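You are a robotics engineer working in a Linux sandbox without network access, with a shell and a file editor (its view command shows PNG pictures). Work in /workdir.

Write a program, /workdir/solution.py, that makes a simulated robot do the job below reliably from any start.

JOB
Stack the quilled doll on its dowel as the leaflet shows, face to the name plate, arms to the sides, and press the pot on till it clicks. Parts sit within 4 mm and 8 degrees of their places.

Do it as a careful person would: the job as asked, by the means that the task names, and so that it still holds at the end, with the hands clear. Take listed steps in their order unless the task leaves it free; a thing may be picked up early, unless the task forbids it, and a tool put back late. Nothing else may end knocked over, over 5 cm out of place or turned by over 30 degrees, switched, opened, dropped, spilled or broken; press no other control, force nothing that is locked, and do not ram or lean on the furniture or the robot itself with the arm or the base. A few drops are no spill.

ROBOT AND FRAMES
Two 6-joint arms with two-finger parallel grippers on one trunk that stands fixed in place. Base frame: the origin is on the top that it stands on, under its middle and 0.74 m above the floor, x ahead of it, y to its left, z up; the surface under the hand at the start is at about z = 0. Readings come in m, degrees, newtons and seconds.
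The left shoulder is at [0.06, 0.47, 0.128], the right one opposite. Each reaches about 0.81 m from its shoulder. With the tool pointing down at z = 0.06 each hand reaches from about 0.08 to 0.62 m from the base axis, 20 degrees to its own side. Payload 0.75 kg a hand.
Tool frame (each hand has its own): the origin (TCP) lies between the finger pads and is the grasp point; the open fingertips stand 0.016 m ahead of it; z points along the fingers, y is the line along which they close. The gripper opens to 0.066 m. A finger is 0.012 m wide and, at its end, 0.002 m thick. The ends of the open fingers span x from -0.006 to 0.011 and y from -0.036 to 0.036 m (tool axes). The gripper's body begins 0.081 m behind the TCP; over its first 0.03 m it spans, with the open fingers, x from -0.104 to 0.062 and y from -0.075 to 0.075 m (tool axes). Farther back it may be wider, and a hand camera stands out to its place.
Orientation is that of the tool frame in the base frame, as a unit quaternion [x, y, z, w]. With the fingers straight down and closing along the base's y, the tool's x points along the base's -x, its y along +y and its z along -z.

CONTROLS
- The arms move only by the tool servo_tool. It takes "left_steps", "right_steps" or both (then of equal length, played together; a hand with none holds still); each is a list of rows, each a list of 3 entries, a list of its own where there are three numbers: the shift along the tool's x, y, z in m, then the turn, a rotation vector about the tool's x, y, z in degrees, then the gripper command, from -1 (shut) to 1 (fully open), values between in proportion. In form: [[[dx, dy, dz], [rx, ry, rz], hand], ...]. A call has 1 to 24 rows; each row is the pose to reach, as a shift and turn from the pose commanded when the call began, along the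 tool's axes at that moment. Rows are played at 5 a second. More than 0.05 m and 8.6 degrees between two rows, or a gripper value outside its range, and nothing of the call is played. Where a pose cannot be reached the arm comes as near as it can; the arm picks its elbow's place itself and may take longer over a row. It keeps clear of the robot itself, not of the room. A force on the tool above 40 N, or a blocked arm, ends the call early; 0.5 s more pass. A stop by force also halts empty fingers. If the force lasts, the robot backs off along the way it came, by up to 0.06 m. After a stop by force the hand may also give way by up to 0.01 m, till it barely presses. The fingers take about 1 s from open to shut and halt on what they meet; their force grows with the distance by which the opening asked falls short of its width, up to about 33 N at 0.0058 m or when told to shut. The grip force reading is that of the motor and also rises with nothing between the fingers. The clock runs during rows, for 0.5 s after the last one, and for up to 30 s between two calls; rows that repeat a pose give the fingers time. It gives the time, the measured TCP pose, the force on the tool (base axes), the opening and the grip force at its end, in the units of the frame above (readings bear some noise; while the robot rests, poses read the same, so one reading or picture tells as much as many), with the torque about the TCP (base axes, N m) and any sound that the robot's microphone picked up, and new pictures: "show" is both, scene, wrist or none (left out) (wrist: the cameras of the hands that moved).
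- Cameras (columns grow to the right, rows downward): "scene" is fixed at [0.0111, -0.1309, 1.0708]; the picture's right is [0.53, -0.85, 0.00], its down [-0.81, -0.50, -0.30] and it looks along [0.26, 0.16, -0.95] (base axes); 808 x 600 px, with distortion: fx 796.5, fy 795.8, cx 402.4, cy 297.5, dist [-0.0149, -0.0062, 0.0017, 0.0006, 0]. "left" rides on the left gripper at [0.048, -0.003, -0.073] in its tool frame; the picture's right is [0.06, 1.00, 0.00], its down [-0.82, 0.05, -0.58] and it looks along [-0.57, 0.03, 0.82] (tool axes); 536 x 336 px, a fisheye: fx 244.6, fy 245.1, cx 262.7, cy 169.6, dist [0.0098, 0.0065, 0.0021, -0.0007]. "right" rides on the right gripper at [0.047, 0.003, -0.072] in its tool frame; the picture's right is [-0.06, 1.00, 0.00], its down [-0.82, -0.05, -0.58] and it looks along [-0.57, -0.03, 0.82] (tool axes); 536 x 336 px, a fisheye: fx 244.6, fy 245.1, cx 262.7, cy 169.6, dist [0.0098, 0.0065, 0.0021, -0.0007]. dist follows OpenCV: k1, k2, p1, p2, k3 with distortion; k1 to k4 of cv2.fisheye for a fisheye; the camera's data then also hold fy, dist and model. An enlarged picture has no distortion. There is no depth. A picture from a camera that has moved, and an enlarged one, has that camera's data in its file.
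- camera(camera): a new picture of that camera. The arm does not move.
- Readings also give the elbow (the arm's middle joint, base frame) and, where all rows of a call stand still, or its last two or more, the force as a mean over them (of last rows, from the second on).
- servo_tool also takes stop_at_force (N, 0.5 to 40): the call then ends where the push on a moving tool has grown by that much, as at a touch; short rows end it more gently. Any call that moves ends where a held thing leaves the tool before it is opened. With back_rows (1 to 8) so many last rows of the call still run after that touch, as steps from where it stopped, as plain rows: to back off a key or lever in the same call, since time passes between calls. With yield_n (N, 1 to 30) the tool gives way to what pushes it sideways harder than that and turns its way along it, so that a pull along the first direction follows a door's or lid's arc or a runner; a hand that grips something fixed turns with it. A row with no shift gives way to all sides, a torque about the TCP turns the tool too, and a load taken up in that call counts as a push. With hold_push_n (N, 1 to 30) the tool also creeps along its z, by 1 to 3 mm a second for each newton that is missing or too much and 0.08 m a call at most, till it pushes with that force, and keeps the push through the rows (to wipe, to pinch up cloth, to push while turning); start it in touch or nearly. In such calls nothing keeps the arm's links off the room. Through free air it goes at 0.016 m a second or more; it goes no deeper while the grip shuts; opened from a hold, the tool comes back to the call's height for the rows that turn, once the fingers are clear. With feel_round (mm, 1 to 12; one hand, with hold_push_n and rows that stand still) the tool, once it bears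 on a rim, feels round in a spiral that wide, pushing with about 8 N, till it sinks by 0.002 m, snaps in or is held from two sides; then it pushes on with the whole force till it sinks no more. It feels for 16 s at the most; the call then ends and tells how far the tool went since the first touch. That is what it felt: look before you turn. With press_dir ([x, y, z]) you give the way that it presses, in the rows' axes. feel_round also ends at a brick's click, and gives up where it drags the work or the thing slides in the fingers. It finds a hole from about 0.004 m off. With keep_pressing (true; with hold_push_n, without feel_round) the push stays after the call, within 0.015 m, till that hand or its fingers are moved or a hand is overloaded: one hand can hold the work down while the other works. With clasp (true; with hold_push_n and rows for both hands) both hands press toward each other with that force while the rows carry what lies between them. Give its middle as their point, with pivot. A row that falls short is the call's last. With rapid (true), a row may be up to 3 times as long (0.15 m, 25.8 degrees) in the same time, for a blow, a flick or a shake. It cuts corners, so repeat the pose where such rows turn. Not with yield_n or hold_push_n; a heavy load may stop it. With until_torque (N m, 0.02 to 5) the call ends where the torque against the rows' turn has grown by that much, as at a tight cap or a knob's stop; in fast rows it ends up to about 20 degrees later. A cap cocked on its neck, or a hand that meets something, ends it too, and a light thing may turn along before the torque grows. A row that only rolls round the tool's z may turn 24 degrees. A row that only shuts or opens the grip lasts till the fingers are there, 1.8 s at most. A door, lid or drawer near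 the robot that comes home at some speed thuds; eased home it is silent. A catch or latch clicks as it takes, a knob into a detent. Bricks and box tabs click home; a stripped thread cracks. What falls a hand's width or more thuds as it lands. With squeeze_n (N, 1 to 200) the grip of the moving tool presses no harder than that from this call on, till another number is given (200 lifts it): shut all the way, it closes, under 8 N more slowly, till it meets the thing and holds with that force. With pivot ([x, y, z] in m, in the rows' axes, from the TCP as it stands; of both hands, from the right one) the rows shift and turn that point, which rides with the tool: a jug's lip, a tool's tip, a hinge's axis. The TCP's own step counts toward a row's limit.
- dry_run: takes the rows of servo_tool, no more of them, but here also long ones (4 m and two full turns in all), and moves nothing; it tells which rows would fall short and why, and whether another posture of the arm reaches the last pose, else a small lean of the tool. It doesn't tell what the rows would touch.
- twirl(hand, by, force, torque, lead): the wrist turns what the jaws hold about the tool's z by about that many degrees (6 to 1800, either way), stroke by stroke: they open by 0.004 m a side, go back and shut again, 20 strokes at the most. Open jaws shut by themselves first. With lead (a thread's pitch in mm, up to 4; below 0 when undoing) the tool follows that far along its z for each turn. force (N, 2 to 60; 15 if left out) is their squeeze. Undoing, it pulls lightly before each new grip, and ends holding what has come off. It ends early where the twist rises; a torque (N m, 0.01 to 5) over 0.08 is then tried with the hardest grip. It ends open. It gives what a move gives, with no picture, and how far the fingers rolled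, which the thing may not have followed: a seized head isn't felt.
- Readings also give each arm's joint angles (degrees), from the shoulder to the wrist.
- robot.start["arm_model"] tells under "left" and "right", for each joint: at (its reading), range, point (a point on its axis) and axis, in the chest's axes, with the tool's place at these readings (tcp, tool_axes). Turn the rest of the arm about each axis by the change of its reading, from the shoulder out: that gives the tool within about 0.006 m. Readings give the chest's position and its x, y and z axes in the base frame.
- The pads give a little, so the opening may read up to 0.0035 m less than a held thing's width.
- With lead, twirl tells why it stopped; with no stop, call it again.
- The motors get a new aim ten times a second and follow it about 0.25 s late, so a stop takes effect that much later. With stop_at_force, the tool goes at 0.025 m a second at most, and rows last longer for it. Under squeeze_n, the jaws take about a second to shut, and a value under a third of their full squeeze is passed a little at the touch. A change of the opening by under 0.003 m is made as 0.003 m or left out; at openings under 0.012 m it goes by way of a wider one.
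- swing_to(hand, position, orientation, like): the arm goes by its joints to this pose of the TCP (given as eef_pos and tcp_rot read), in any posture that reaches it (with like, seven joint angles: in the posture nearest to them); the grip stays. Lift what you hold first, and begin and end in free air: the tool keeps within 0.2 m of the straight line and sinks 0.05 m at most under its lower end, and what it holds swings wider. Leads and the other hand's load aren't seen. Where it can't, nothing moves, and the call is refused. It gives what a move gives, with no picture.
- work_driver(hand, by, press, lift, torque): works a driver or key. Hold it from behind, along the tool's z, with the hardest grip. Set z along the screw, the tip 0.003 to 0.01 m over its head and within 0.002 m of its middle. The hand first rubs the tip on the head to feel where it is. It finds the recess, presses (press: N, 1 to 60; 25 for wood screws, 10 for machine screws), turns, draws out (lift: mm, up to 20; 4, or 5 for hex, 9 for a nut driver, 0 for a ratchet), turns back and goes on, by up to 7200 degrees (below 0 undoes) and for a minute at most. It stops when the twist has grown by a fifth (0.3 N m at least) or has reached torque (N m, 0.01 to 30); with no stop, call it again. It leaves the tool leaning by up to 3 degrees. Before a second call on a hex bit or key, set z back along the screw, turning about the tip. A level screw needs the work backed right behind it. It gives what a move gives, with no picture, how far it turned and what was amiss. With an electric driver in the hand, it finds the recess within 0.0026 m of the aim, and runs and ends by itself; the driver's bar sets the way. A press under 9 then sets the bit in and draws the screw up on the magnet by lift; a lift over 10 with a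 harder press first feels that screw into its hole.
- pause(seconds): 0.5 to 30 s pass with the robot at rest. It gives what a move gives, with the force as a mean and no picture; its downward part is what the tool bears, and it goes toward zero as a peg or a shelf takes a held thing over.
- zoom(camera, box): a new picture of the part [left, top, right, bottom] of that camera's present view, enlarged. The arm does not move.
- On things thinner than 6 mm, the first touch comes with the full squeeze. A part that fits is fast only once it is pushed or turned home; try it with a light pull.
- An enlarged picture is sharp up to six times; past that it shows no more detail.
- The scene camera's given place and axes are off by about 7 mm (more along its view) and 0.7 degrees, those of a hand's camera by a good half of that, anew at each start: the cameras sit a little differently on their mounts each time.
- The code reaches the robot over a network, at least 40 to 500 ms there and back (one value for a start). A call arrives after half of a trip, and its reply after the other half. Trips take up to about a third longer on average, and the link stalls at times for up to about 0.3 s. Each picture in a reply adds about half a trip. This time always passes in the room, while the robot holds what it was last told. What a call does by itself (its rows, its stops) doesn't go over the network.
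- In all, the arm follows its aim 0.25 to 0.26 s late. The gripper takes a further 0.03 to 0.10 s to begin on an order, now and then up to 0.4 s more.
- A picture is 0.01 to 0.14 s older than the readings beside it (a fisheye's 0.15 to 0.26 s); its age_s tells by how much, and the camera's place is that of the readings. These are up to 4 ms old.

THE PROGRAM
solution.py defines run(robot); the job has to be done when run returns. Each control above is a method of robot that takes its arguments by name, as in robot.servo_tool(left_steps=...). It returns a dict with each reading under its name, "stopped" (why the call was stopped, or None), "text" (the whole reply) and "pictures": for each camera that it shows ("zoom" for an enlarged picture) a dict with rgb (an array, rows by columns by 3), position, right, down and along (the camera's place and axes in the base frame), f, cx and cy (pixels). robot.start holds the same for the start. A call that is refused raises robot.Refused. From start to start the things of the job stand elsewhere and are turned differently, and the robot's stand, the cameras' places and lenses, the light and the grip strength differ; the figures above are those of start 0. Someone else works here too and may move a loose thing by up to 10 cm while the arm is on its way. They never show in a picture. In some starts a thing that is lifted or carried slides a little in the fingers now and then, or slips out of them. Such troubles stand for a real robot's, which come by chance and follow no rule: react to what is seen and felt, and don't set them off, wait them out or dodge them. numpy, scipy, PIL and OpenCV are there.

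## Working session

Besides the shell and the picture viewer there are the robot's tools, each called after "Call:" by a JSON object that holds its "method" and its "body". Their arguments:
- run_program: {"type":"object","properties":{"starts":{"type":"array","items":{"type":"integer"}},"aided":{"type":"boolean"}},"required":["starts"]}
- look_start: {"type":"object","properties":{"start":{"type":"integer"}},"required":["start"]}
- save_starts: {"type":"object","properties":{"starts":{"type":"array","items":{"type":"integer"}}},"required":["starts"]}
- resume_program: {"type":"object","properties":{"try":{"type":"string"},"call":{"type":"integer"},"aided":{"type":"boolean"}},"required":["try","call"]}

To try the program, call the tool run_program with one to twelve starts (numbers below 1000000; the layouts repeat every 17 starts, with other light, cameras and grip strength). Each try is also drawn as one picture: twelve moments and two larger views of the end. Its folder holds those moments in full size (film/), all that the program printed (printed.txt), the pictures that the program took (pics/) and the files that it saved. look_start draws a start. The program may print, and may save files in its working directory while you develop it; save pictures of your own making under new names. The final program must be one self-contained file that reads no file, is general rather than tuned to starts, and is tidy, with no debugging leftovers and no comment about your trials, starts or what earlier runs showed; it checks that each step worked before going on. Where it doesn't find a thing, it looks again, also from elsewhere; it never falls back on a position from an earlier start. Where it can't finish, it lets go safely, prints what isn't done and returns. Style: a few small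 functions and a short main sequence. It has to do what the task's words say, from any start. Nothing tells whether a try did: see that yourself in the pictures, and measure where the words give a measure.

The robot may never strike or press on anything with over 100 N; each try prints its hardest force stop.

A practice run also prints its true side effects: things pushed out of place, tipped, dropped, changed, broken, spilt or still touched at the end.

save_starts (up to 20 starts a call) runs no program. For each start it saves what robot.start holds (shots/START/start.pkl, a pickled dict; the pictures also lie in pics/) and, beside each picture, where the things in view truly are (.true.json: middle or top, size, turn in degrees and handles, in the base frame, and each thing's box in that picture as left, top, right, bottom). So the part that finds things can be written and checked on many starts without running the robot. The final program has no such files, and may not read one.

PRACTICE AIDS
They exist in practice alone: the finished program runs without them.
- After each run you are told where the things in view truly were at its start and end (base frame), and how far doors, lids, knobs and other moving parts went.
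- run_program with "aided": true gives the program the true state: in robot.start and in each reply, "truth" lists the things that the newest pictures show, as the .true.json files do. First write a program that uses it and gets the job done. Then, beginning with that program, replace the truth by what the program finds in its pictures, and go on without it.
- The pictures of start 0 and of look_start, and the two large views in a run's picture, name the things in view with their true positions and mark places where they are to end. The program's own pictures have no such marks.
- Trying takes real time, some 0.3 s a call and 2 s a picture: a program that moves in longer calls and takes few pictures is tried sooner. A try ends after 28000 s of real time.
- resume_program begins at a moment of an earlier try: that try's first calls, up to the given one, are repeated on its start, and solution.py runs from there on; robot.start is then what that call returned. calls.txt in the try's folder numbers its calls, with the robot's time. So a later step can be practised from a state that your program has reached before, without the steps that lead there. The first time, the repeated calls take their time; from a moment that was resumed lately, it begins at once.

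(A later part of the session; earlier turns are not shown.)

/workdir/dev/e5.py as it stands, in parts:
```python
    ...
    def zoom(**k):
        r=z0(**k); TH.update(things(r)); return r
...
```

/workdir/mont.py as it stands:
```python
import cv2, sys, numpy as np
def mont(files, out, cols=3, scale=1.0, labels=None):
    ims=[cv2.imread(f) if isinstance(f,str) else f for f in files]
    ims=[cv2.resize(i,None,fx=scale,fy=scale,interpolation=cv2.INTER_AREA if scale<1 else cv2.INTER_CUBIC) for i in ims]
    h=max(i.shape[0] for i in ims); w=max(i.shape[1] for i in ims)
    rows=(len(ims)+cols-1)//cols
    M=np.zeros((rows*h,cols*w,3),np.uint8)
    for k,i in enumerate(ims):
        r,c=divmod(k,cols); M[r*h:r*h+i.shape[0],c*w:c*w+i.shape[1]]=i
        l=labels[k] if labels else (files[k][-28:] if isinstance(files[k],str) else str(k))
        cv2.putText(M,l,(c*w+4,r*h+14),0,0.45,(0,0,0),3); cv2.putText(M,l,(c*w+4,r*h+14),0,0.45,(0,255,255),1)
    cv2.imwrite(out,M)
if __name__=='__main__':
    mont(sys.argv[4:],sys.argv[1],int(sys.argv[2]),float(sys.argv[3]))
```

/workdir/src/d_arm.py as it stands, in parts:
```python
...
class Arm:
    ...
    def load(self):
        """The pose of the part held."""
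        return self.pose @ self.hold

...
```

View /workdir/v/a.png

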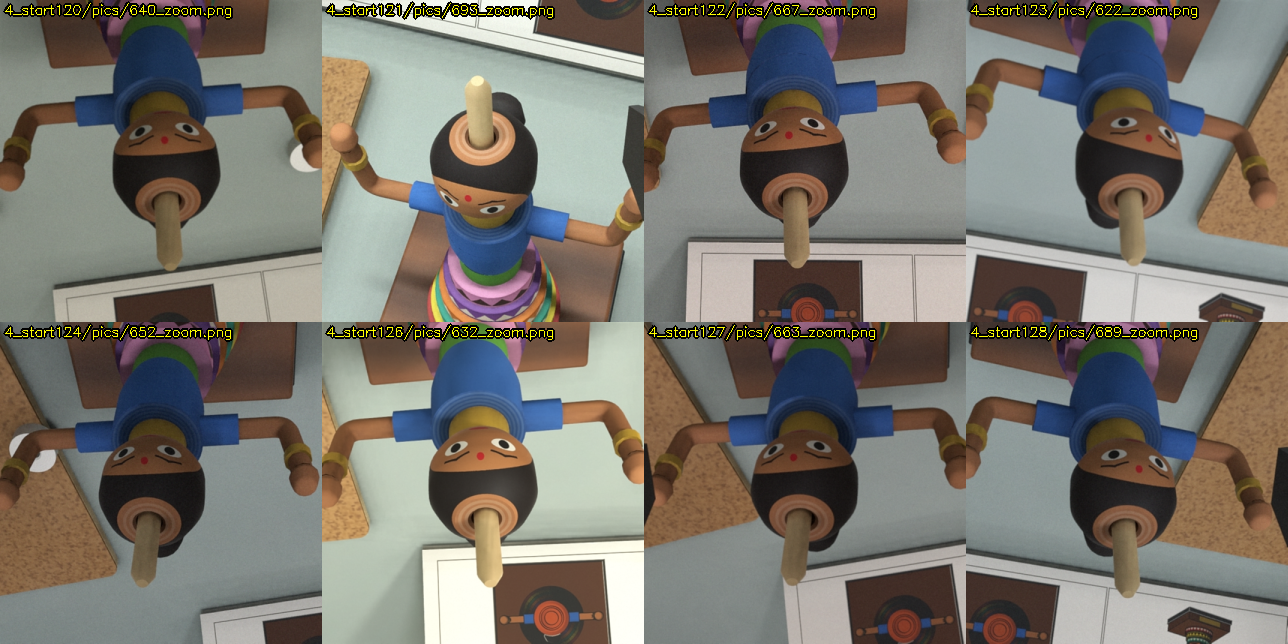

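View /workdir/runs/034_start121/film.png

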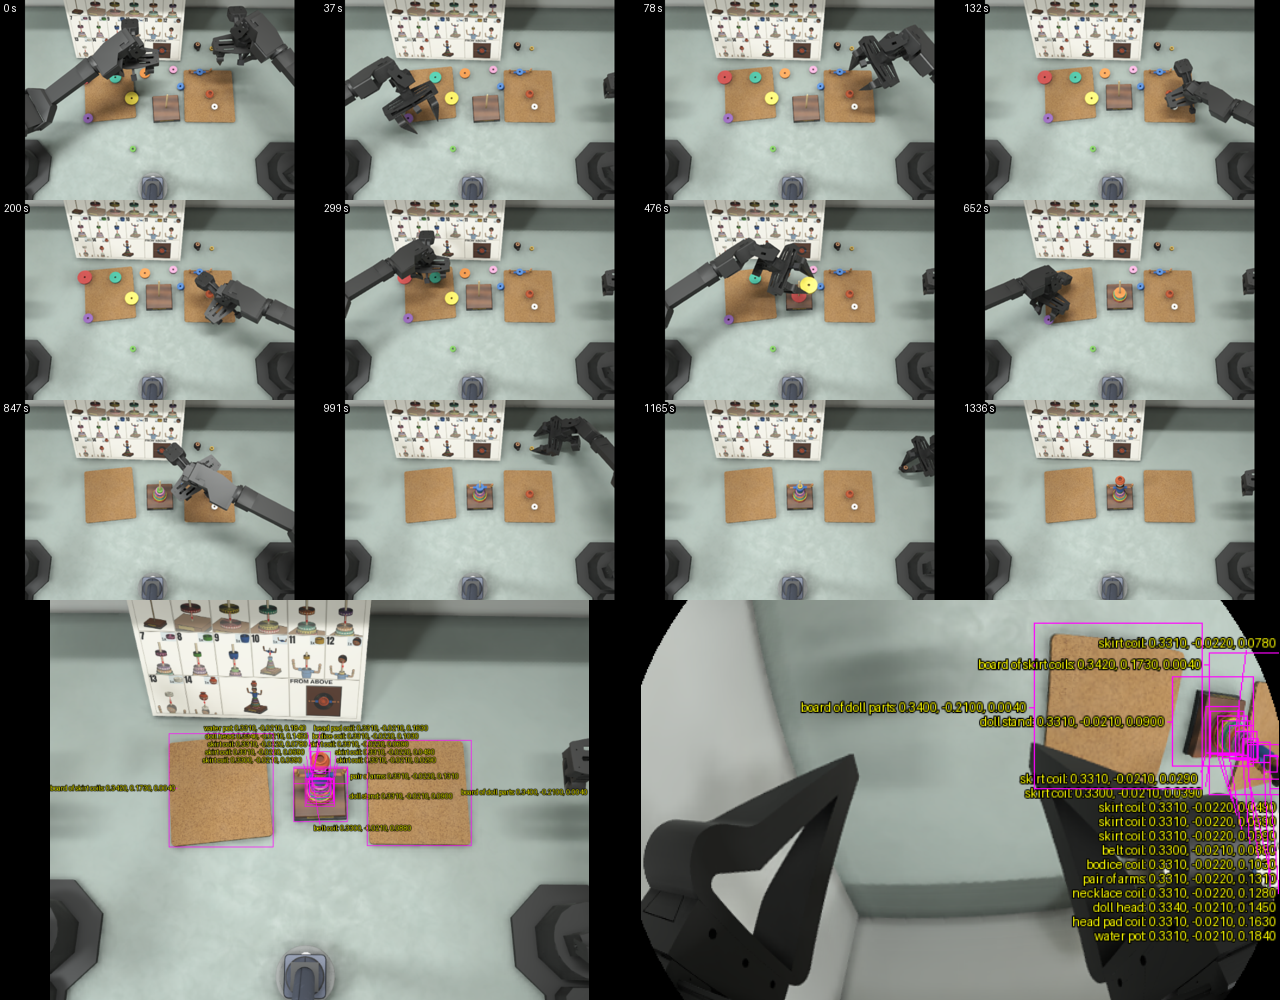

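Call:
{"method": "run_program", "body": {"starts": [129,170,181,176,184,186,172,179]}}

```text
start 129: the program ran to its end; ended at 1211 s after 688 calls; force stops 0; side effects: none; picture: runs/035_start129/film.png
truly, at the start (base frame, m): doll stand middle [0.236, -0.018, 0.09], turned -88.0 degrees; skirt coil middle [0.015, 0.14, 0.005], turned -142.0 degrees; skirt coil middle [0.209, 0.081, 0.013], turned 17.0 degrees; skirt coil middle [0.369, 0.046, 0.009], turned 165.0 degrees; skirt coil middle [0.173, 0.164, 0.01], turned -82.0 degrees; skirt coil middle [0.286, 0.313, 0.005], turned -89.0 degrees; skirt coil middle [0.376, -0.076, 0.005], turned 116.0 degrees; belt coil middle [0.21, -0.105, 0.009], turned 1.0 degrees; bodice coil middle [0.297, -0.301, 0.018], turned 101.0 degrees; pair of arms middle [0.343, -0.188, 0.026], turned -84.0 degrees; necklace coil middle [0.241, -0.258, 0.013], turned -63.0 degrees; doll head middle [0.472, -0.209, 0.013], turned -70.0 degrees; head pad coil middle [0.387, -0.3, 0.013], turned 21.0 degrees; water pot middle [0.29, -0.21, 0.024], turned -90.0 degrees; doll leaflet middle [0.549, 0.113, 0.133], turned -81.0 degrees; board of skirt coils middle [0.29, 0.16, 0.004], turned -90.0 degrees
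truly, at the end (base frame, m): doll stand middle [0.236, -0.019, 0.09], turned -88.0 degrees; skirt coil middle [0.236, -0.019, 0.029], turned -51.0 degrees; skirt coil middle [0.236, -0.02, 0.039], turned -99.0 degrees; skirt coil middle [0.236, -0.02, 0.049], turned 134.0 degrees; skirt coil middle [0.236, -0.02, 0.059], turned -29.0 degrees; skirt coil middle [0.236, -0.02, 0.069], turned -79.0 degrees; skirt coil middle [0.236, -0.02, 0.078], turned 86.0 degrees; belt coil middle [0.236, -0.02, 0.088], turned 32.0 degrees; bodice coil middle [0.236, -0.02, 0.103], turned 84.0 degrees; pair of arms middle [0.236, -0.02, 0.131], turned 93.0 degrees; necklace coil middle [0.236, -0.02, 0.128], turned -132.0 degrees; doll head middle [0.24, -0.02, 0.145], turned -88.0 degrees; head pad coil middle [0.236, -0.019, 0.163], turned -77.0 degrees; water pot middle [0.236, -0.019, 0.184], turned -138.0 degrees; board of doll parts middle [0.29, -0.21, 0.004], turned -90.0 degrees; board of skirt coils middle [0.29, 0.16, 0.004], turned -90.0 degrees
Setback: the red skirt coil is not in view.

start 170: the program ran to its end; ended at 1069 s after 658 calls; force stops 0; side effects: none; picture: runs/035_start170/film.png
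truly, at the start (base frame, m): doll stand middle [0.25, -0.075, 0.09], turned -90.0 degrees; skirt coil middle [0.277, 0.177, 0.013], turned 3.0 degrees; skirt coil middle [0.267, 0.021, 0.013], turned -13.0 degrees; skirt coil middle [0.085, 0.126, 0.005], turned -112.0 degrees; skirt coil middle [0.386, 0.066, 0.013], turned 19.0 degrees; skirt coil middle [0.314, -0.161, 0.012], turned 163.0 degrees; skirt coil middle [0.255, 0.253, 0.005], turned -90.0 degrees; belt coil middle [0.22, -0.2, 0.013], turned -90.0 degrees; bodice coil middle [0.399, -0.381, 0.013], turned 18.0 degrees; pair of arms middle [0.444, -0.25, 0.018], turned 101.0 degrees; necklace coil middle [0.394, -0.058, 0.005], turned 96.0 degrees; doll head middle [0.352, -0.418, 0.013], turned 143.0 degrees; head pad coil middle [0.415, -0.133, 0.005], turned 172.0 degrees; water pot middle [0.29, -0.26, 0.024], turned -90.0 degrees; board of doll parts middle [0.29, -0.26, 0.004], turned -90.0 degrees; board of skirt coils middle [0.29, 0.11, 0.004], turned -90.0 degrees
truly, at the end (base frame, m): doll stand middle [0.25, -0.076, 0.09], turned -90.0 degrees; skirt coil middle [0.249, -0.076, 0.029], turned 16.0 degrees; skirt coil middle [0.25, -0.076, 0.039], turned -111.0 degrees; skirt coil middle [0.249, -0.076, 0.049], turned -74.0 degrees; skirt coil middle [0.249, -0.076, 0.059], turned -1.0 degrees; skirt coil middle [0.249, -0.076, 0.069], turned 173.0 degrees; skirt coil middle [0.249, -0.076, 0.078], turned 104.0 degrees; belt coil middle [0.25, -0.076, 0.088], turned -60.0 degrees; bodice coil middle [0.249, -0.075, 0.103], turned 170.0 degrees; pair of arms middle [0.25, -0.076, 0.131], turned 90.0 degrees; necklace coil middle [0.249, -0.076, 0.128], turned 86.0 degrees; doll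 head middle [0.253, -0.076, 0.145], turned -89.0 degrees; head pad coil middle [0.25, -0.076, 0.163], turned -176.0 degrees; water pot middle [0.25, -0.076, 0.184], turned 102.0 degrees; board of doll parts middle [0.29, -0.26, 0.004], turned -90.0 degrees; board of skirt coils middle [0.29, 0.109, 0.004], turned -90.0 degrees

start 181: the program ran to its end; ended at 1118 s after 727 calls; force stops 0; side effects: none; picture: runs/035_start181/film.png
truly, at the start (base frame, m): doll stand middle [0.277, -0.025, 0.09], turned -89.0 degrees; skirt coil middle [0.392, 0.006, 0.005], turned 168.0 degrees; skirt coil middle [0.311, 0.102, 0.013], turned -114.0 degrees; skirt coil middle [0.336, 0.305, 0.005], turned -61.0 degrees; skirt coil middle [0.155, 0.137, 0.005], turned -133.0 degrees; skirt coil middle [0.185, 0.255, 0.005], turned 42.0 degrees; skirt coil middle [0.425, 0.174, 0.013], turned -58.0 degrees; belt coil middle [0.294, -0.138, 0.013], turned -159.0 degrees; pair of arms middle [0.539, -0.217, 0.018], turned -113.0 degrees; necklace coil middle [0.416, -0.205, 0.013], turned 143.0 degrees; doll head middle [0.319, -0.346, 0.013], turned -175.0 degrees; head pad coil middle [0.418, -0.124, 0.013], turned -61.0 degrees; water pot middle [0.34, -0.21, 0.024], turned -90.0 degrees; board of skirt coils middle [0.34, 0.16, 0.004], turned -90.0 degrees; board of doll parts middle [0.34, -0.21, 0.004], turned -90.0 degrees; doll leaflet middle [0.582, 0.098, 0.133], turned -93.0 degrees
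truly, at the end (base frame, m): doll stand middle [0.277, -0.026, 0.09], turned -89.0 degrees; skirt coil middle [0.277, -0.027, 0.029], turned 66.0 degrees; skirt coil middle [0.277, -0.026, 0.039], turned -145.0 degrees; skirt coil middle [0.277, -0.026, 0.049], turned -56.0 degrees; skirt coil middle [0.277, -0.026, 0.059], turned 102.0 degrees; skirt coil middle [0.277, -0.026, 0.069], turned 107.0 degrees; skirt coil middle [0.277, -0.026, 0.078], turned 159.0 degrees; belt coil middle [0.277, -0.026, 0.088], turned 72.0 degrees; bodice coil middle [0.277, -0.027, 0.103], turned -120.0 degrees; pair of arms middle [0.277, -0.026, 0.131], turned -90.0 degrees; necklace coil middle [0.277, -0.026, 0.128], turned 122.0 degrees; doll head middle [0.281, -0.026, 0.145], turned -89.0 degrees; head pad coil middle [0.278, -0.026, 0.163], turned -161.0 degrees; water pot middle [0.277, -0.026, 0.184], turned 153.0 degrees; board of doll parts middle [0.342, -0.208, 0.004], turned -91.0 degrees; board of skirt coils middle [0.34, 0.16, 0.004], turned -90.0 degrees
Setback: the purple skirt coil is not in view.

start 176: the program ran to its end; ended at 1007 s after 642 calls; force stops 0; side effects: none; picture: runs/035_start176/film.png
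truly, at the start (base frame, m): doll stand middle [0.125, -0.011, 0.09], turned -99.0 degrees; skirt coil middle [0.235, 0.337, 0.005], turned 20.0 degrees; skirt coil middle [0.13, 0.093, 0.013], turned 8.0 degrees; skirt coil middle [0.259, 0.046, 0.009], turned 53.0 degrees; skirt coil middle [0.037, 0.197, 0.005], turned -149.0 degrees; skirt coil middle [0.163, 0.218, 0.013], turned -53.0 degrees; skirt coil middle [0.155, 0.313, 0.005], turned -56.0 degrees; belt coil middle [0.144, -0.128, 0.013], turned -169.0 degrees; bodice coil middle [0.157, -0.262, 0.018], turned -10.0 degrees; pair of arms middle [0.398, -0.281, 0.018], turned -81.0 degrees; necklace coil middle [0.283, -0.156, 0.013], turned -93.0 degrees; doll head middle [0.27, -0.087, 0.013], turned 131.0 degrees; head pad coil middle [0.163, -0.356, 0.005], turned 29.0 degrees; water pot middle [0.203, -0.219, 0.024], turned -93.0 degrees; doll leaflet middle [0.421, 0.125, 0.133], turned -86.0 degrees; board of skirt coils middle [0.19, 0.16, 0.004], turned -90.0 degrees
truly, at the end (base frame, m): doll stand middle [0.125, -0.011, 0.09], turned -99.0 degrees; skirt coil middle [0.125, -0.011, 0.029], turned 141.0 degrees; skirt coil middle [0.125, -0.011, 0.039], turned 21.0 degrees; skirt coil middle [0.125, -0.011, 0.049], turned 14.0 degrees; skirt coil middle [0.125, -0.011, 0.059], turned 24.0 degrees; skirt coil middle [0.125, -0.011, 0.069], turned 117.0 degrees; skirt coil middle [0.125, -0.01, 0.078], turned 109.0 degrees; belt coil middle [0.125, -0.011, 0.088], turned -12.0 degrees; bodice coil middle [0.125, -0.011, 0.103], turned -78.0 degrees; pair of arms middle [0.125, -0.011, 0.131], turned -97.0 degrees; necklace coil middle [0.125, -0.011, 0.128], turned -109.0 degrees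; doll head middle [0.129, -0.011, 0.145], turned -99.0 degrees; head pad coil middle [0.125, -0.011, 0.163], turned -63.0 degrees; water pot middle [0.125, -0.011, 0.184], turned 177.0 degrees; board of doll parts middle [0.203, -0.219, 0.004], turned -93.0 degrees; doll leaflet middle [0.421, 0.125, 0.133], turned -86.0 degrees

start 184: the program ran to its end; ended at 1248 s after 802 calls; force stops 0; side effects: none; picture: runs/035_start184/film.png
truly, at the start (base frame, m): doll stand middle [0.176, -0.037, 0.09], turned -91.0 degrees; skirt coil middle [0.319, 0.169, 0.013], turned 16.0 degrees; skirt coil middle [0.124, 0.077, 0.013], turned -57.0 degrees; skirt coil middle [0.337, 0.284, 0.005], turned -59.0 degrees; skirt coil middle [0.286, -0.058, 0.005], turned 99.0 degrees; skirt coil middle [0.243, 0.106, 0.013], turned -5.0 degrees; skirt coil middle [0.128, 0.186, 0.013], turned 15.0 degrees; belt coil middle [0.228, -0.152, 0.013], turned -28.0 degrees; bodice coil middle [0.417, -0.248, 0.01], turned 132.0 degrees; pair of arms middle [0.309, 0.028, 0.019], turned -29.0 degrees; necklace coil middle [0.376, -0.186, 0.005], turned -88.0 degrees; doll head middle [0.206, -0.339, 0.013], turned 108.0 degrees; head pad coil middle [0.343, -0.298, 0.013], turned -154.0 degrees; water pot middle [0.24, -0.21, 0.024], turned -90.0 degrees; doll leaflet middle [0.503, 0.083, 0.133], turned -94.0 degrees; board of skirt coils middle [0.223, 0.142, 0.004], turned -90.0 degrees
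truly, at the end (base frame, m): doll stand middle [0.176, -0.038, 0.09], turned -91.0 degrees; skirt coil middle [0.175, -0.039, 0.029], turned -24.0 degrees; skirt coil middle [0.176, -0.039, 0.039], turned -21.0 degrees; skirt coil middle [0.176, -0.039, 0.049], turned 152.0 degrees; skirt coil middle [0.176, -0.039, 0.059], turned 92.0 degrees; skirt coil middle [0.176, -0.038, 0.069], turned -146.0 degrees; skirt coil middle [0.176, -0.038, 0.078], turned 60.0 degrees; belt coil middle [0.176, -0.038, 0.088], turned 163.0 degrees; bodice coil middle [0.176, -0.038, 0.103], turned 172.0 degrees; pair of arms middle [0.175, -0.038, 0.131], turned -90.0 degrees; necklace coil middle [0.175, -0.038, 0.128], turned 162.0 degrees; doll head middle [0.172, -0.038, 0.145], turned 88.0 degrees; head pad coil middle [0.175, -0.038, 0.163], turned 76.0 degrees; water pot middle [0.176, -0.038, 0.184], turned -151.0 degrees; board of doll parts middle [0.24, -0.21, 0.004], turned -90.0 degrees; board of skirt coils middle [0.223, 0.147, 0.004], turned -92.0 degrees
Setback: the teal skirt coil does not go on the dowel.
Setback: the belt is not in view.
Setback: the head needs another grip.

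start 186: the program ran to its end; ended at 2514 s after 1226 calls; force stops 0; side effects: none; picture: runs/035_start186/film.png
truly, at the start (base frame, m): doll stand middle [0.291, -0.072, 0.09], turned -90.0 degrees; skirt coil middle [0.358, 0.074, 0.013], turned -73.0 degrees; skirt coil middle [0.263, 0.041, 0.013], turned 49.0 degrees; skirt coil middle [0.448, 0.015, 0.011], turned -125.0 degrees; skirt coil middle [0.429, -0.113, 0.005], turned 174.0 degrees; skirt coil middle [0.36, 0.232, 0.005], turned -64.0 degrees; skirt coil middle [0.208, 0.16, 0.005], turned 62.0 degrees; belt coil middle [0.286, -0.226, 0.013], turned -88.0 degrees; bodice coil middle [0.321, -0.334, 0.018], turned 35.0 degrees; pair of arms middle [0.474, -0.277, 0.022], turned -103.0 degrees; necklace coil middle [0.421, -0.277, 0.013], turned -178.0 degrees; doll head middle [0.414, -0.369, 0.021], turned 80.0 degrees; head pad coil middle [0.239, -0.439, 0.005], turned 104.0 degrees; water pot middle [0.358, -0.284, 0.024], turned -88.0 degrees; board of skirt coils middle [0.349, 0.111, 0.004], turned -86.0 degrees; board of doll parts middle [0.358, -0.284, 0.004], turned -88.0 degrees
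truly, at the end (base frame, m): doll stand middle [0.291, -0.072, 0.09], turned -90.0 degrees; skirt coil middle [0.291, -0.073, 0.029], turned -94.0 degrees; skirt coil middle [0.291, -0.072, 0.039], turned 146.0 degrees; skirt coil middle [0.291, -0.072, 0.049], turned -154.0 degrees; skirt coil middle [0.291, -0.072, 0.059], turned 64.0 degrees; skirt coil middle [0.29, -0.072, 0.069], turned -54.0 degrees; skirt coil middle [0.208, 0.16, 0.005], turned 62.0 degrees; belt coil middle [0.286, -0.226, 0.013], turned -88.0 degrees; bodice coil middle [0.321, -0.334, 0.018], turned 35.0 degrees; pair of arms middle [0.474, -0.277, 0.022], turned -103.0 degrees; necklace coil middle [0.421, -0.277, 0.013], turned -178.0 degrees; doll head middle [0.414, -0.369, 0.021], turned 80.0 degrees; head pad coil middle [0.239, -0.439, 0.005], turned 104.0 degrees; water pot middle [0.358, -0.284, 0.024], turned -88.0 degrees; board of doll parts middle [0.358, -0.284, 0.004], turned -88.0 degrees; board of skirt coils middle [0.349, 0.113, 0.004], turned -86.0 degrees
Setback: the pink skirt coil cannot be found.
Setback: the pink skirt coil cannot be found.
Setback: the pink skirt coil cannot be found.
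Setback: the pink skirt coil cannot be found.
Setback: the pink skirt coil cannot be found.
Setback: the pink skirt coil cannot be found.
Setback: the pink skirt coil cannot be found.
Setback: the pink skirt coil cannot be found.
Setback: the pink skirt coil cannot be found.
Stopping: the pink skirt coil could not be put in its place. Not in place: pink skirt coil, belt, bodice, pair of arms, necklace, head, head pad, pot.

start 172: the program ran to its end; ended at 1193 s after 649 calls; force stops 0; side effects: none; picture: runs/035_start172/film.png
truly, at the start (base frame, m): doll stand middle [0.285, -0.045, 0.09], turned -86.0 degrees; skirt coil middle [0.407, 0.273, 0.013], turned 88.0 degrees; skirt coil middle [0.323, 0.086, 0.013], turned 154.0 degrees; skirt coil middle [0.408, 0.153, 0.013], turned -18.0 degrees; skirt coil middle [0.43, 0.039, 0.005], turned 129.0 degrees; skirt coil middle [0.243, 0.245, 0.013], turned -3.0 degrees; skirt coil middle [0.446, -0.073, 0.005], turned 140.0 degrees; belt coil middle [0.133, 0.074, 0.005], turned 156.0 degrees; bodice coil middle [0.371, -0.103, 0.014], turned -104.0 degrees; pair of arms middle [0.434, -0.177, 0.026], turned 94.0 degrees; necklace coil middle [0.543, -0.232, 0.005], turned -173.0 degrees; doll head middle [0.547, -0.172, 0.013], turned 99.0 degrees; head pad coil middle [0.293, -0.228, 0.013], turned 149.0 degrees; water pot middle [0.34, -0.21, 0.024], turned -90.0 degrees; board of skirt coils middle [0.344, 0.173, 0.004], turned -83.0 degrees; doll leaflet middle [0.587, 0.106, 0.133], turned -91.0 degrees
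truly, at the end (base frame, m): doll stand middle [0.285, -0.043, 0.09], turned -86.0 degrees; skirt coil middle [0.285, -0.042, 0.029], turned 171.0 degrees; skirt coil middle [0.284, -0.042, 0.039], turned 21.0 degrees; skirt coil middle [0.285, -0.042, 0.049], turned -37.0 degrees; skirt coil middle [0.285, -0.042, 0.059], turned -153.0 degrees; skirt coil middle [0.285, -0.042, 0.069], turned 113.0 degrees; skirt coil middle [0.285, -0.042, 0.078], turned -159.0 degrees; belt coil middle [0.284, -0.042, 0.088], turned -128.0 degrees; bodice coil middle [0.285, -0.042, 0.103], turned -83.0 degrees; pair of arms middle [0.285, -0.042, 0.131], turned 94.0 degrees; necklace coil middle [0.285, -0.042, 0.128], turned -154.0 degrees; doll head middle [0.288, -0.042, 0.145], turned -86.0 degrees; head pad coil middle [0.285, -0.043, 0.163], turned -156.0 degrees; water pot middle [0.285, -0.043, 0.184], turned 144.0 degrees; board of doll parts middle [0.341, -0.21, 0.004], turned -90.0 degrees; board of skirt coils middle [0.344, 0.172, 0.004], turned -83.0 degrees

start 179: the program ran to its end; ended at 1223 s after 647 calls; force stops 0; side effects: none; picture: runs/035_start179/film.png
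truly, at the start (base frame, m): doll stand middle [0.191, -0.005, 0.09], turned -89.0 degrees; skirt coil middle [0.27, 0.319, 0.005], turned 169.0 degrees; skirt coil middle [0.142, 0.108, 0.013], turned 122.0 degrees; skirt coil middle [0.339, 0.008, 0.005], turned -87.0 degrees; skirt coil middle [0.009, 0.144, 0.005], turned 129.0 degrees; skirt coil middle [0.188, 0.337, 0.005], turned -151.0 degrees; skirt coil middle [0.284, 0.188, 0.013], turned 17.0 degrees; belt coil middle [0.086, -0.121, 0.005], turned 160.0 degrees; bodice coil middle [0.29, -0.059, 0.01], turned 116.0 degrees; pair of arms middle [0.307, -0.193, 0.026], turned 71.0 degrees; necklace coil middle [0.239, -0.143, 0.013], turned 157.0 degrees; doll head middle [0.489, -0.132, 0.013], turned -63.0 degrees; head pad coil middle [0.213, -0.304, 0.013], turned -101.0 degrees; water pot middle [0.24, -0.21, 0.024], turned -90.0 degrees; doll leaflet middle [0.485, 0.122, 0.133], turned -90.0 degrees; board of skirt coils middle [0.24, 0.16, 0.004], turned -90.0 degrees
truly, at the end (base frame, m): doll stand middle [0.192, -0.011, 0.09], turned -89.0 degrees; skirt coil middle [0.192, -0.011, 0.029], turned 178.0 degrees; skirt coil middle [0.192, -0.012, 0.039], turned 25.0 degrees; skirt coil middle [0.192, -0.012, 0.049], turned 39.0 degrees; skirt coil middle [0.192, -0.012, 0.059], turned -20.0 degrees; skirt coil middle [0.192, -0.012, 0.069], turned -92.0 degrees; skirt coil middle [0.192, -0.012, 0.078], turned -149.0 degrees; belt coil middle [0.192, -0.012, 0.088], turned 103.0 degrees; bodice coil middle [0.192, -0.011, 0.103], turned 118.0 degrees; pair of arms middle [0.192, -0.012, 0.131], turned -89.0 degrees; necklace coil middle [0.192, -0.012, 0.128], turned 91.0 degrees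; doll head middle [0.196, -0.011, 0.145], turned -85.0 degrees; head pad coil middle [0.192, -0.011, 0.163], turned -150.0 degrees; water pot middle [0.192, -0.011, 0.184], turned -148.0 degrees; board of doll parts middle [0.241, -0.209, 0.004], turned -90.0 degrees; board of skirt coils middle [0.24, 0.16, 0.004], turned -90.0 degrees
```

```bash
cd /workdir && ls runs/035_start184/pics/*.png | wc -l; ls runs/035_start186/pics/*.png | wc -l; python mont.py v/a.png 6 0.45 $(ls runs/035_start184/pics/*.png | tail -38 | head -24); python mont.py v/b.png 4 0.5 $(ls runs/035_start186/pics/*zoom.png | sed -n '1,2p;4,5p;16,17p;19,20p'); cat dev/debug.py | head -60
```

```text
222
399


import traceback
DBG = {'t0': time.time(), 'TH': {}, 'calls': 0, 'scene': None, 'ims': [], 'fits': []}
def bgr(rgb): return np.clip(np.nan_to_num(rgb)[:, :, ::-1] * 255, 0, 255).astype(np.uint8).copy()
def fmt(T): return '(%.1f %.1f %.1f) t%.1f y%.1f' % (*(origin(T) * 1000), tilt_of(T), yaw_of(T))
def tru(name):
    t = DBG['TH'].get(name); return '' if not t else '%s t%s y%.0f' % (np.round(np.array(t['centre']) * 1000).astype(int), t['tilt'], wrap(t['yaw'] - 90))
def overlay(view, shape, T, tag):
    im = bgr(view.rgb * (0.7 + 0.3 * view.clear[..., None]) + 0.12 * (1 - view.clear[..., None]) * [1, 0, 0])
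    if T is not None:
        for u in view.project(transform(T, shape.outline(origin(inverse(T) @ view.pose))[0])): cv2.circle(im, tuple(np.int32(np.clip(u, -999, 9999) * 16)), 16, (0, 255, 0), -1, cv2.LINE_AA, 4)
    cv2.imwrite('o_%04d_%s.jpg' % (DBG['calls'], tag.replace(' ', '_')), im)
def keepfit(kind, view, *a):
    p = dict(view.picture); p['rgb'] = cv2.imencode('.jpg', p['rgb'][:, :, ::-1], [1, 96, cv2.IMWRITE_JPEG_SAMPLING_FACTOR, cv2.IMWRITE_JPEG_SAMPLING_FACTOR_444])[1]
    with open('fits.pkl', 'ab') as f: pickle.dump((DBG['calls'], kind, p, view.pose, (view.shades ** 2).mean((0, 1), dtype=float) / view.picture['rgb'].mean((0, 1)), cv2.imencode('.png', np.uint8(view.clear))[1], a), f)
def hook(name, after=None, owner=None):
    f = getattr(owner, name) if owner else globals().get(name)
    if f is None: return
    def g(*a, **k):
        try: r = f(*a, **k)
        except Setback as e:
            if not getattr(e, 'told', 0): log(DBG['calls'], '!!', name, e, DBG.pop('fit', '')); e.told = 1
            if name == 'sight_stand': overlay(*DBG['stand'][:3], 'FAIL stand'); keepfit('stand', a[1], len(a[0].stacked), a[0].stand, None)
            if name == 'locate': overlay(a[0], None, None, 'FAIL ' + a[1].name); keepfit('part', a[0], LEAFLET_ORDER.index(a[1]), a[2], None, DBG['TH'].get(TRUE[a[1]]), caller())
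            raise
        if after: after(r, *a, **k)
        return r
    setattr(owner, name, g) if owner else globals().__setitem__(name, g)
def caller(): return [f.name for f in traceback.extract_stack() if f.name not in ('g', '_loc', 'identify', 'caller')][-1]
def _loc(r, view, part, guess, *a, **k):
    who = caller(); keepfit('part', view, LEAFLET_ORDER.index(part), guess, r, DBG['TH'].get(TRUE[part]), who)
    overlay(view, part, r, who + ' ' + part.name); log(DBG['calls'], ' ', who, fmt(r), 'share %.2f fit %s' % (fit_edges(view, part, r, (2,))[1].mean(), DBG.pop('fit', '')), tru(TRUE[part]))
def _fit(r, scene, view): DBG['stand'] = (view, StandOutline(scene.stacked, origin(inverse(r[0]) @ view.pose)), *r); DBG['fit'] = [round(float(r[1].mean()), 2), fmt(r[0])]
def _stand(r, scene, arm, *a):
    view, shape, T, share = DBG['stand']; DBG.pop('fit'); overlay(view, shape, T, 'stand'); keepfit('stand', view, len(scene.stacked), T); log(DBG['calls'], '  stand', fmt(scene.stand), 'tilt %.1f share %.2f' % (tilt_of(T), share.mean()), tru('doll stand'))
def _map(r, scene, views):
    DBG['scene'] = scene; cv2.imwrite('o_%04d_plan.jpg' % DBG['calls'], bgr(plan_view(views)))
    log(DBG['calls'], 'map leaflet', fmt(scene.leaflet), 'stand', fmt(scene.stand), {p.colour: [(origin(T)[:2] * 1000).astype(int).tolist() for T in l] for p, l in scene.loose.items()})
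def _cal(r, views, *a):
    for arm in views: log('cal', arm.offsets.round(1), (origin(inverse(arm.stated_mount) @ arm.mount) * 1000).round(1), (origin(arm.tool) * 1000).round(1))
def _plan(r, scene, part, pose, *a):
    g = r[1]; log(DBG['calls'], 'PLAN', part.name, 'pick %.2f' % pick_cost(scene, r[0], part, (pose @ g)[None])[0], r[0].side, 'tilt %.0f' % np.degrees(np.arctan2(g[2, 0], -g[2, 2])), 'heading %.0f' % wrap(yaw_of(g) + 180), r[0].joints_for(pose @ g).round())
    with open('scenes.pkl', 'ab') as f: pickle.dump((LEAFLET_ORDER.index(part), pose, scene.stand, scene.leaflet, scene.boards, {LEAFLET_ORDER.index(p): l for p, l in scene.loose.items()}), f)
def _line(r, arm, pose, *a, **k):
    if VERBOSE: log(DBG['calls'], '     line z%.1f err' % (origin(pose)[2] * 1000), ((origin(arm.pose) - origin(pose)) * 1000).round(1), 'F', arm.reply[arm.side + '_wrist_force'], arm.width)
hook('locate', _loc); hook('fit_stand', _fit); hook('sight_stand', _stand); hook('map', _map, Scene); hook('calibrate', _cal); hook('plan_grip', _plan); hook('line', _line, Arm)
hook('measure_hold', lambda r, arm: log('      hold', (origin(arm.hold) * 1000).round(1), 'axis', np.degrees(np.arcsin(arm.hold[:2, 2])).round(1), 'w', arm.width, arm.reply[arm.side + '_gripper_force']))
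hook('ranked_fits', lambda r, *a: DBG.setdefault('fit', []).append(round(float(r[0][0]), 2))); hook('enter_tip', lambda r, sc, arm: sc.is_threaded(arm.part, arm.load) or log('!! MISSED TIP', fmt(inverse(sc.stand) @ arm.load))); hook("is_seated", lambda r, sc, arm, p, **k: log('  SEATED' if r else '!! NOT SEATED', p.name, *[(((origin(T) - origin(sc.seat(p))) * 1000).round(1).tolist(), float(difference(p, sc.seat(p), T).round(1))) for T in sc.loose[p][:1]], 't=%d' % (time.time() - DBG['t0'])))
for _n in ('find_stand', 'free_hands', 'examine', 'take_hold', 'find_part', 'guide_down', 'let_go', 'thread_on', 'find_name_plate', 'travel', 'go_and_face', 'set_down', 'add_part', 'check_seated', 'press_home'): hook(_n)
VERBOSE = True; MAXCALLS = 1300; RESUME = None
def dump_state(scene):
    st = dict(arms=[{k: v for k, v in vars(a).items() if k not in ('robot', 'reply')} for a in scene.arms], n=len(scene.stacked), loose={LEAFLET_ORDER.index(p): l for p, l in scene.loose.items()}, rest={k: getattr(scene, k) for k in ('leaflet', 'boards', 'stand')}, calls=DBG['calls'])
    for a in st['arms']: a['lens'] = {k: v for k, v in a['lens'].items() if k != 'rgb'}
    pickle.dump(st, open('state_%02d.pkl' % len(scene.stacked), 'wb')); log(DBG['calls'], 'STATE', len(scene.stacked))
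_add = add_part
def add_part(scene, part): dump_state(scene); _add(scene, part)
def resumed(robot):
    st = pickle.loads(RESUME); arms = [object.__new__(Arm) for _ in 'lr']
    for a, d in zip(arms, st['arms']): a.pot_sound = 0, ''; vars(a).update(d); a.robot = robot; a.read(robot.start)
```

View /workdir/v/a.png

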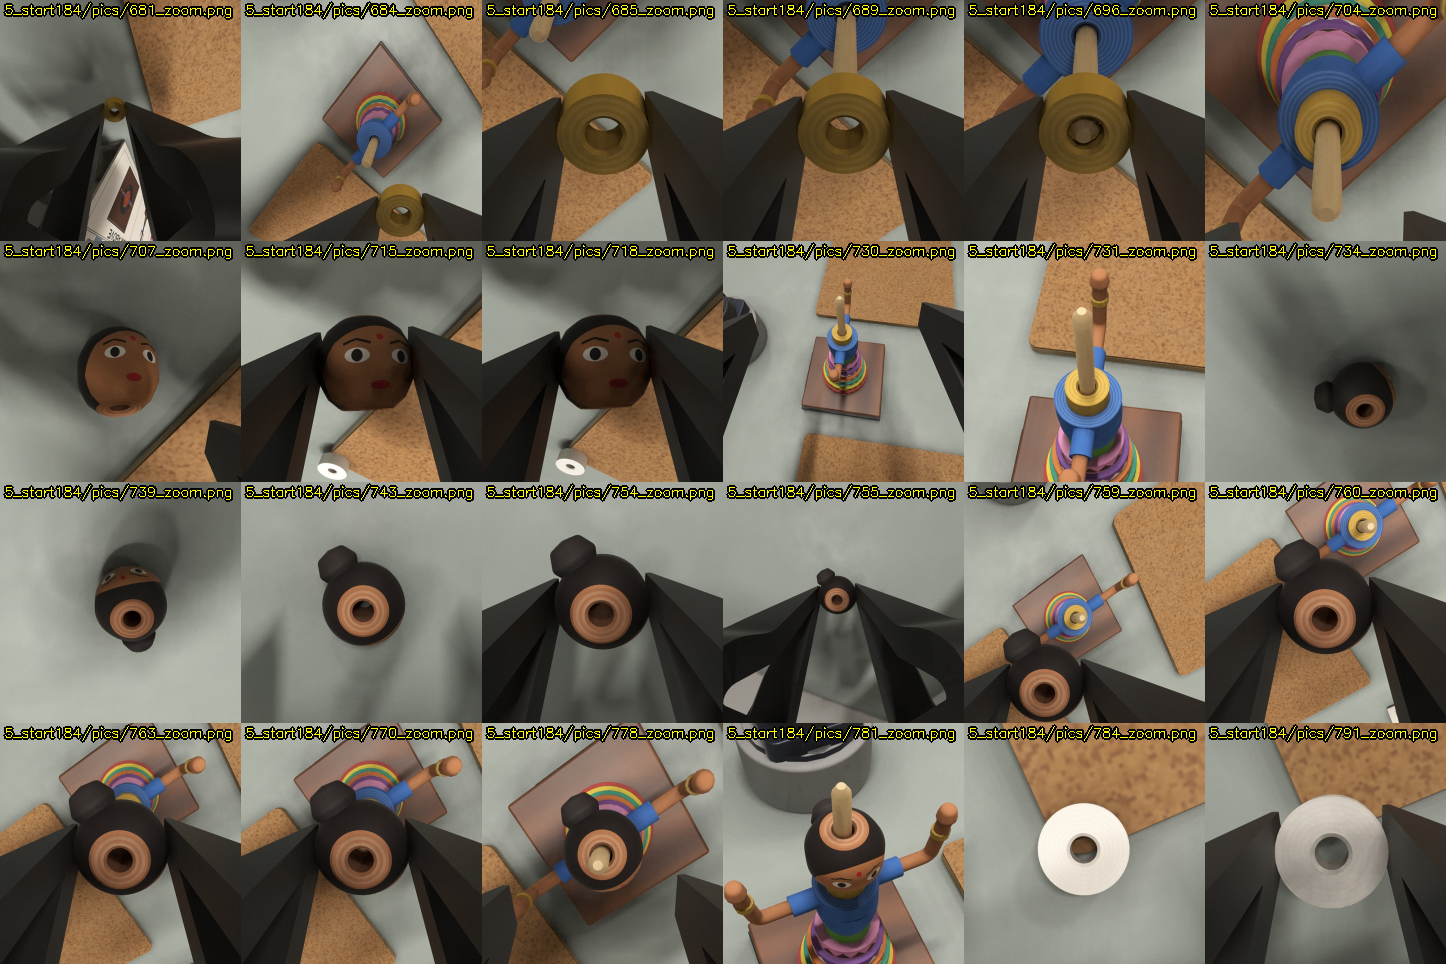

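View /workdir/v/b.png

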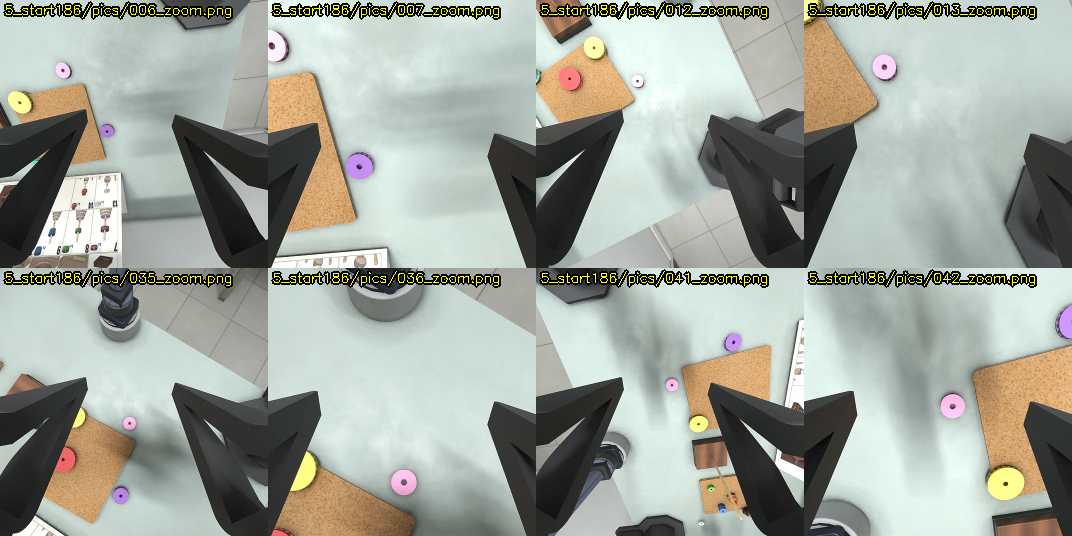

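```bash
cd /workdir && cat > dev/t55.py <<'E'
import json,glob,sys,numpy as np
run=sys.argv[1]; c=np.array([float(sys.argv[2]),float(sys.argv[3]),.015])
for f in sorted(glob.glob(f'/workdir/runs/{run}/pics/*zoom.json'),key=lambda s:int(s.split('/')[-1].split('_')[0])):
    d=json.load(open(f)); 
    if 'position' not in d: d=next(v for v in d.values() if isinstance(v,dict))
    p,a=np.array(d['position']),np.array(d['along']); t=(.015-p[2])/a[2]; q=p+t*a
    span=536/d['f']*t
    if .02<np.linalg.norm(q-c)<.09 and .13<span<.175: print(f.split('/')[-1][:-10],p.round(2),q.round(3),round(span,3))
E
python dev/t55.py 035_start184 .176 -.037
```

```text
567 [ 0.17 -0.02  0.3 ] [ 0.123 -0.012  0.015] 0.174
570 [ 0.2  -0.05  0.29] [ 0.154 -0.039  0.015] 0.168
627 [ 0.19 -0.04  0.3 ] [ 0.194 -0.072  0.015] 0.134
731 [ 0.2  -0.14  0.3 ] [0.154 0.002 0.015] 0.162
781 [ 0.28 -0.08  0.3 ] [ 0.14  -0.034  0.015] 0.163
811 [ 0.19 -0.04  0.27] [ 0.119 -0.056  0.015] 0.161
```

```bash
cd /workdir && cat runs/035_start184/pics/781_zoom.json | tr -d ' \n' | cut -c1-400; echo; sed -i 's/if .02<np.linalg.norm(q-c)<.09 and .13<span<.175/if np.linalg.norm(q-c)<.075 and p[2]<.27/' dev/t55.py; python dev/t55.py 035_start184 .176 -.037
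```

```text
{"position":[0.2754,-0.075,0.3001],"right":[0.4082,0.9107,-0.0633],"down":[0.8079,-0.3927,-0.4395],"along":[-0.4252,0.1284,-0.896],"f":1044.4,"cx":254.8,"cy":448.0,"age_s":0.171}

178 [-0.01 -0.16  0.14] [ 0.187 -0.028  0.015] 0.329
179 [-0.01 -0.16  0.14] [ 0.186 -0.028  0.015] 0.214
811 [ 0.19 -0.04  0.27] [ 0.119 -0.056  0.015] 0.161
```

```bash
cd /workdir && python mont.py v/a.png 6 0.45 $(ls runs/035_start184/pics/*zoom.png | awk -F/ '{n=$4+0} n>=172 && n<=330' | head -36)
```

```text
(no output)
```

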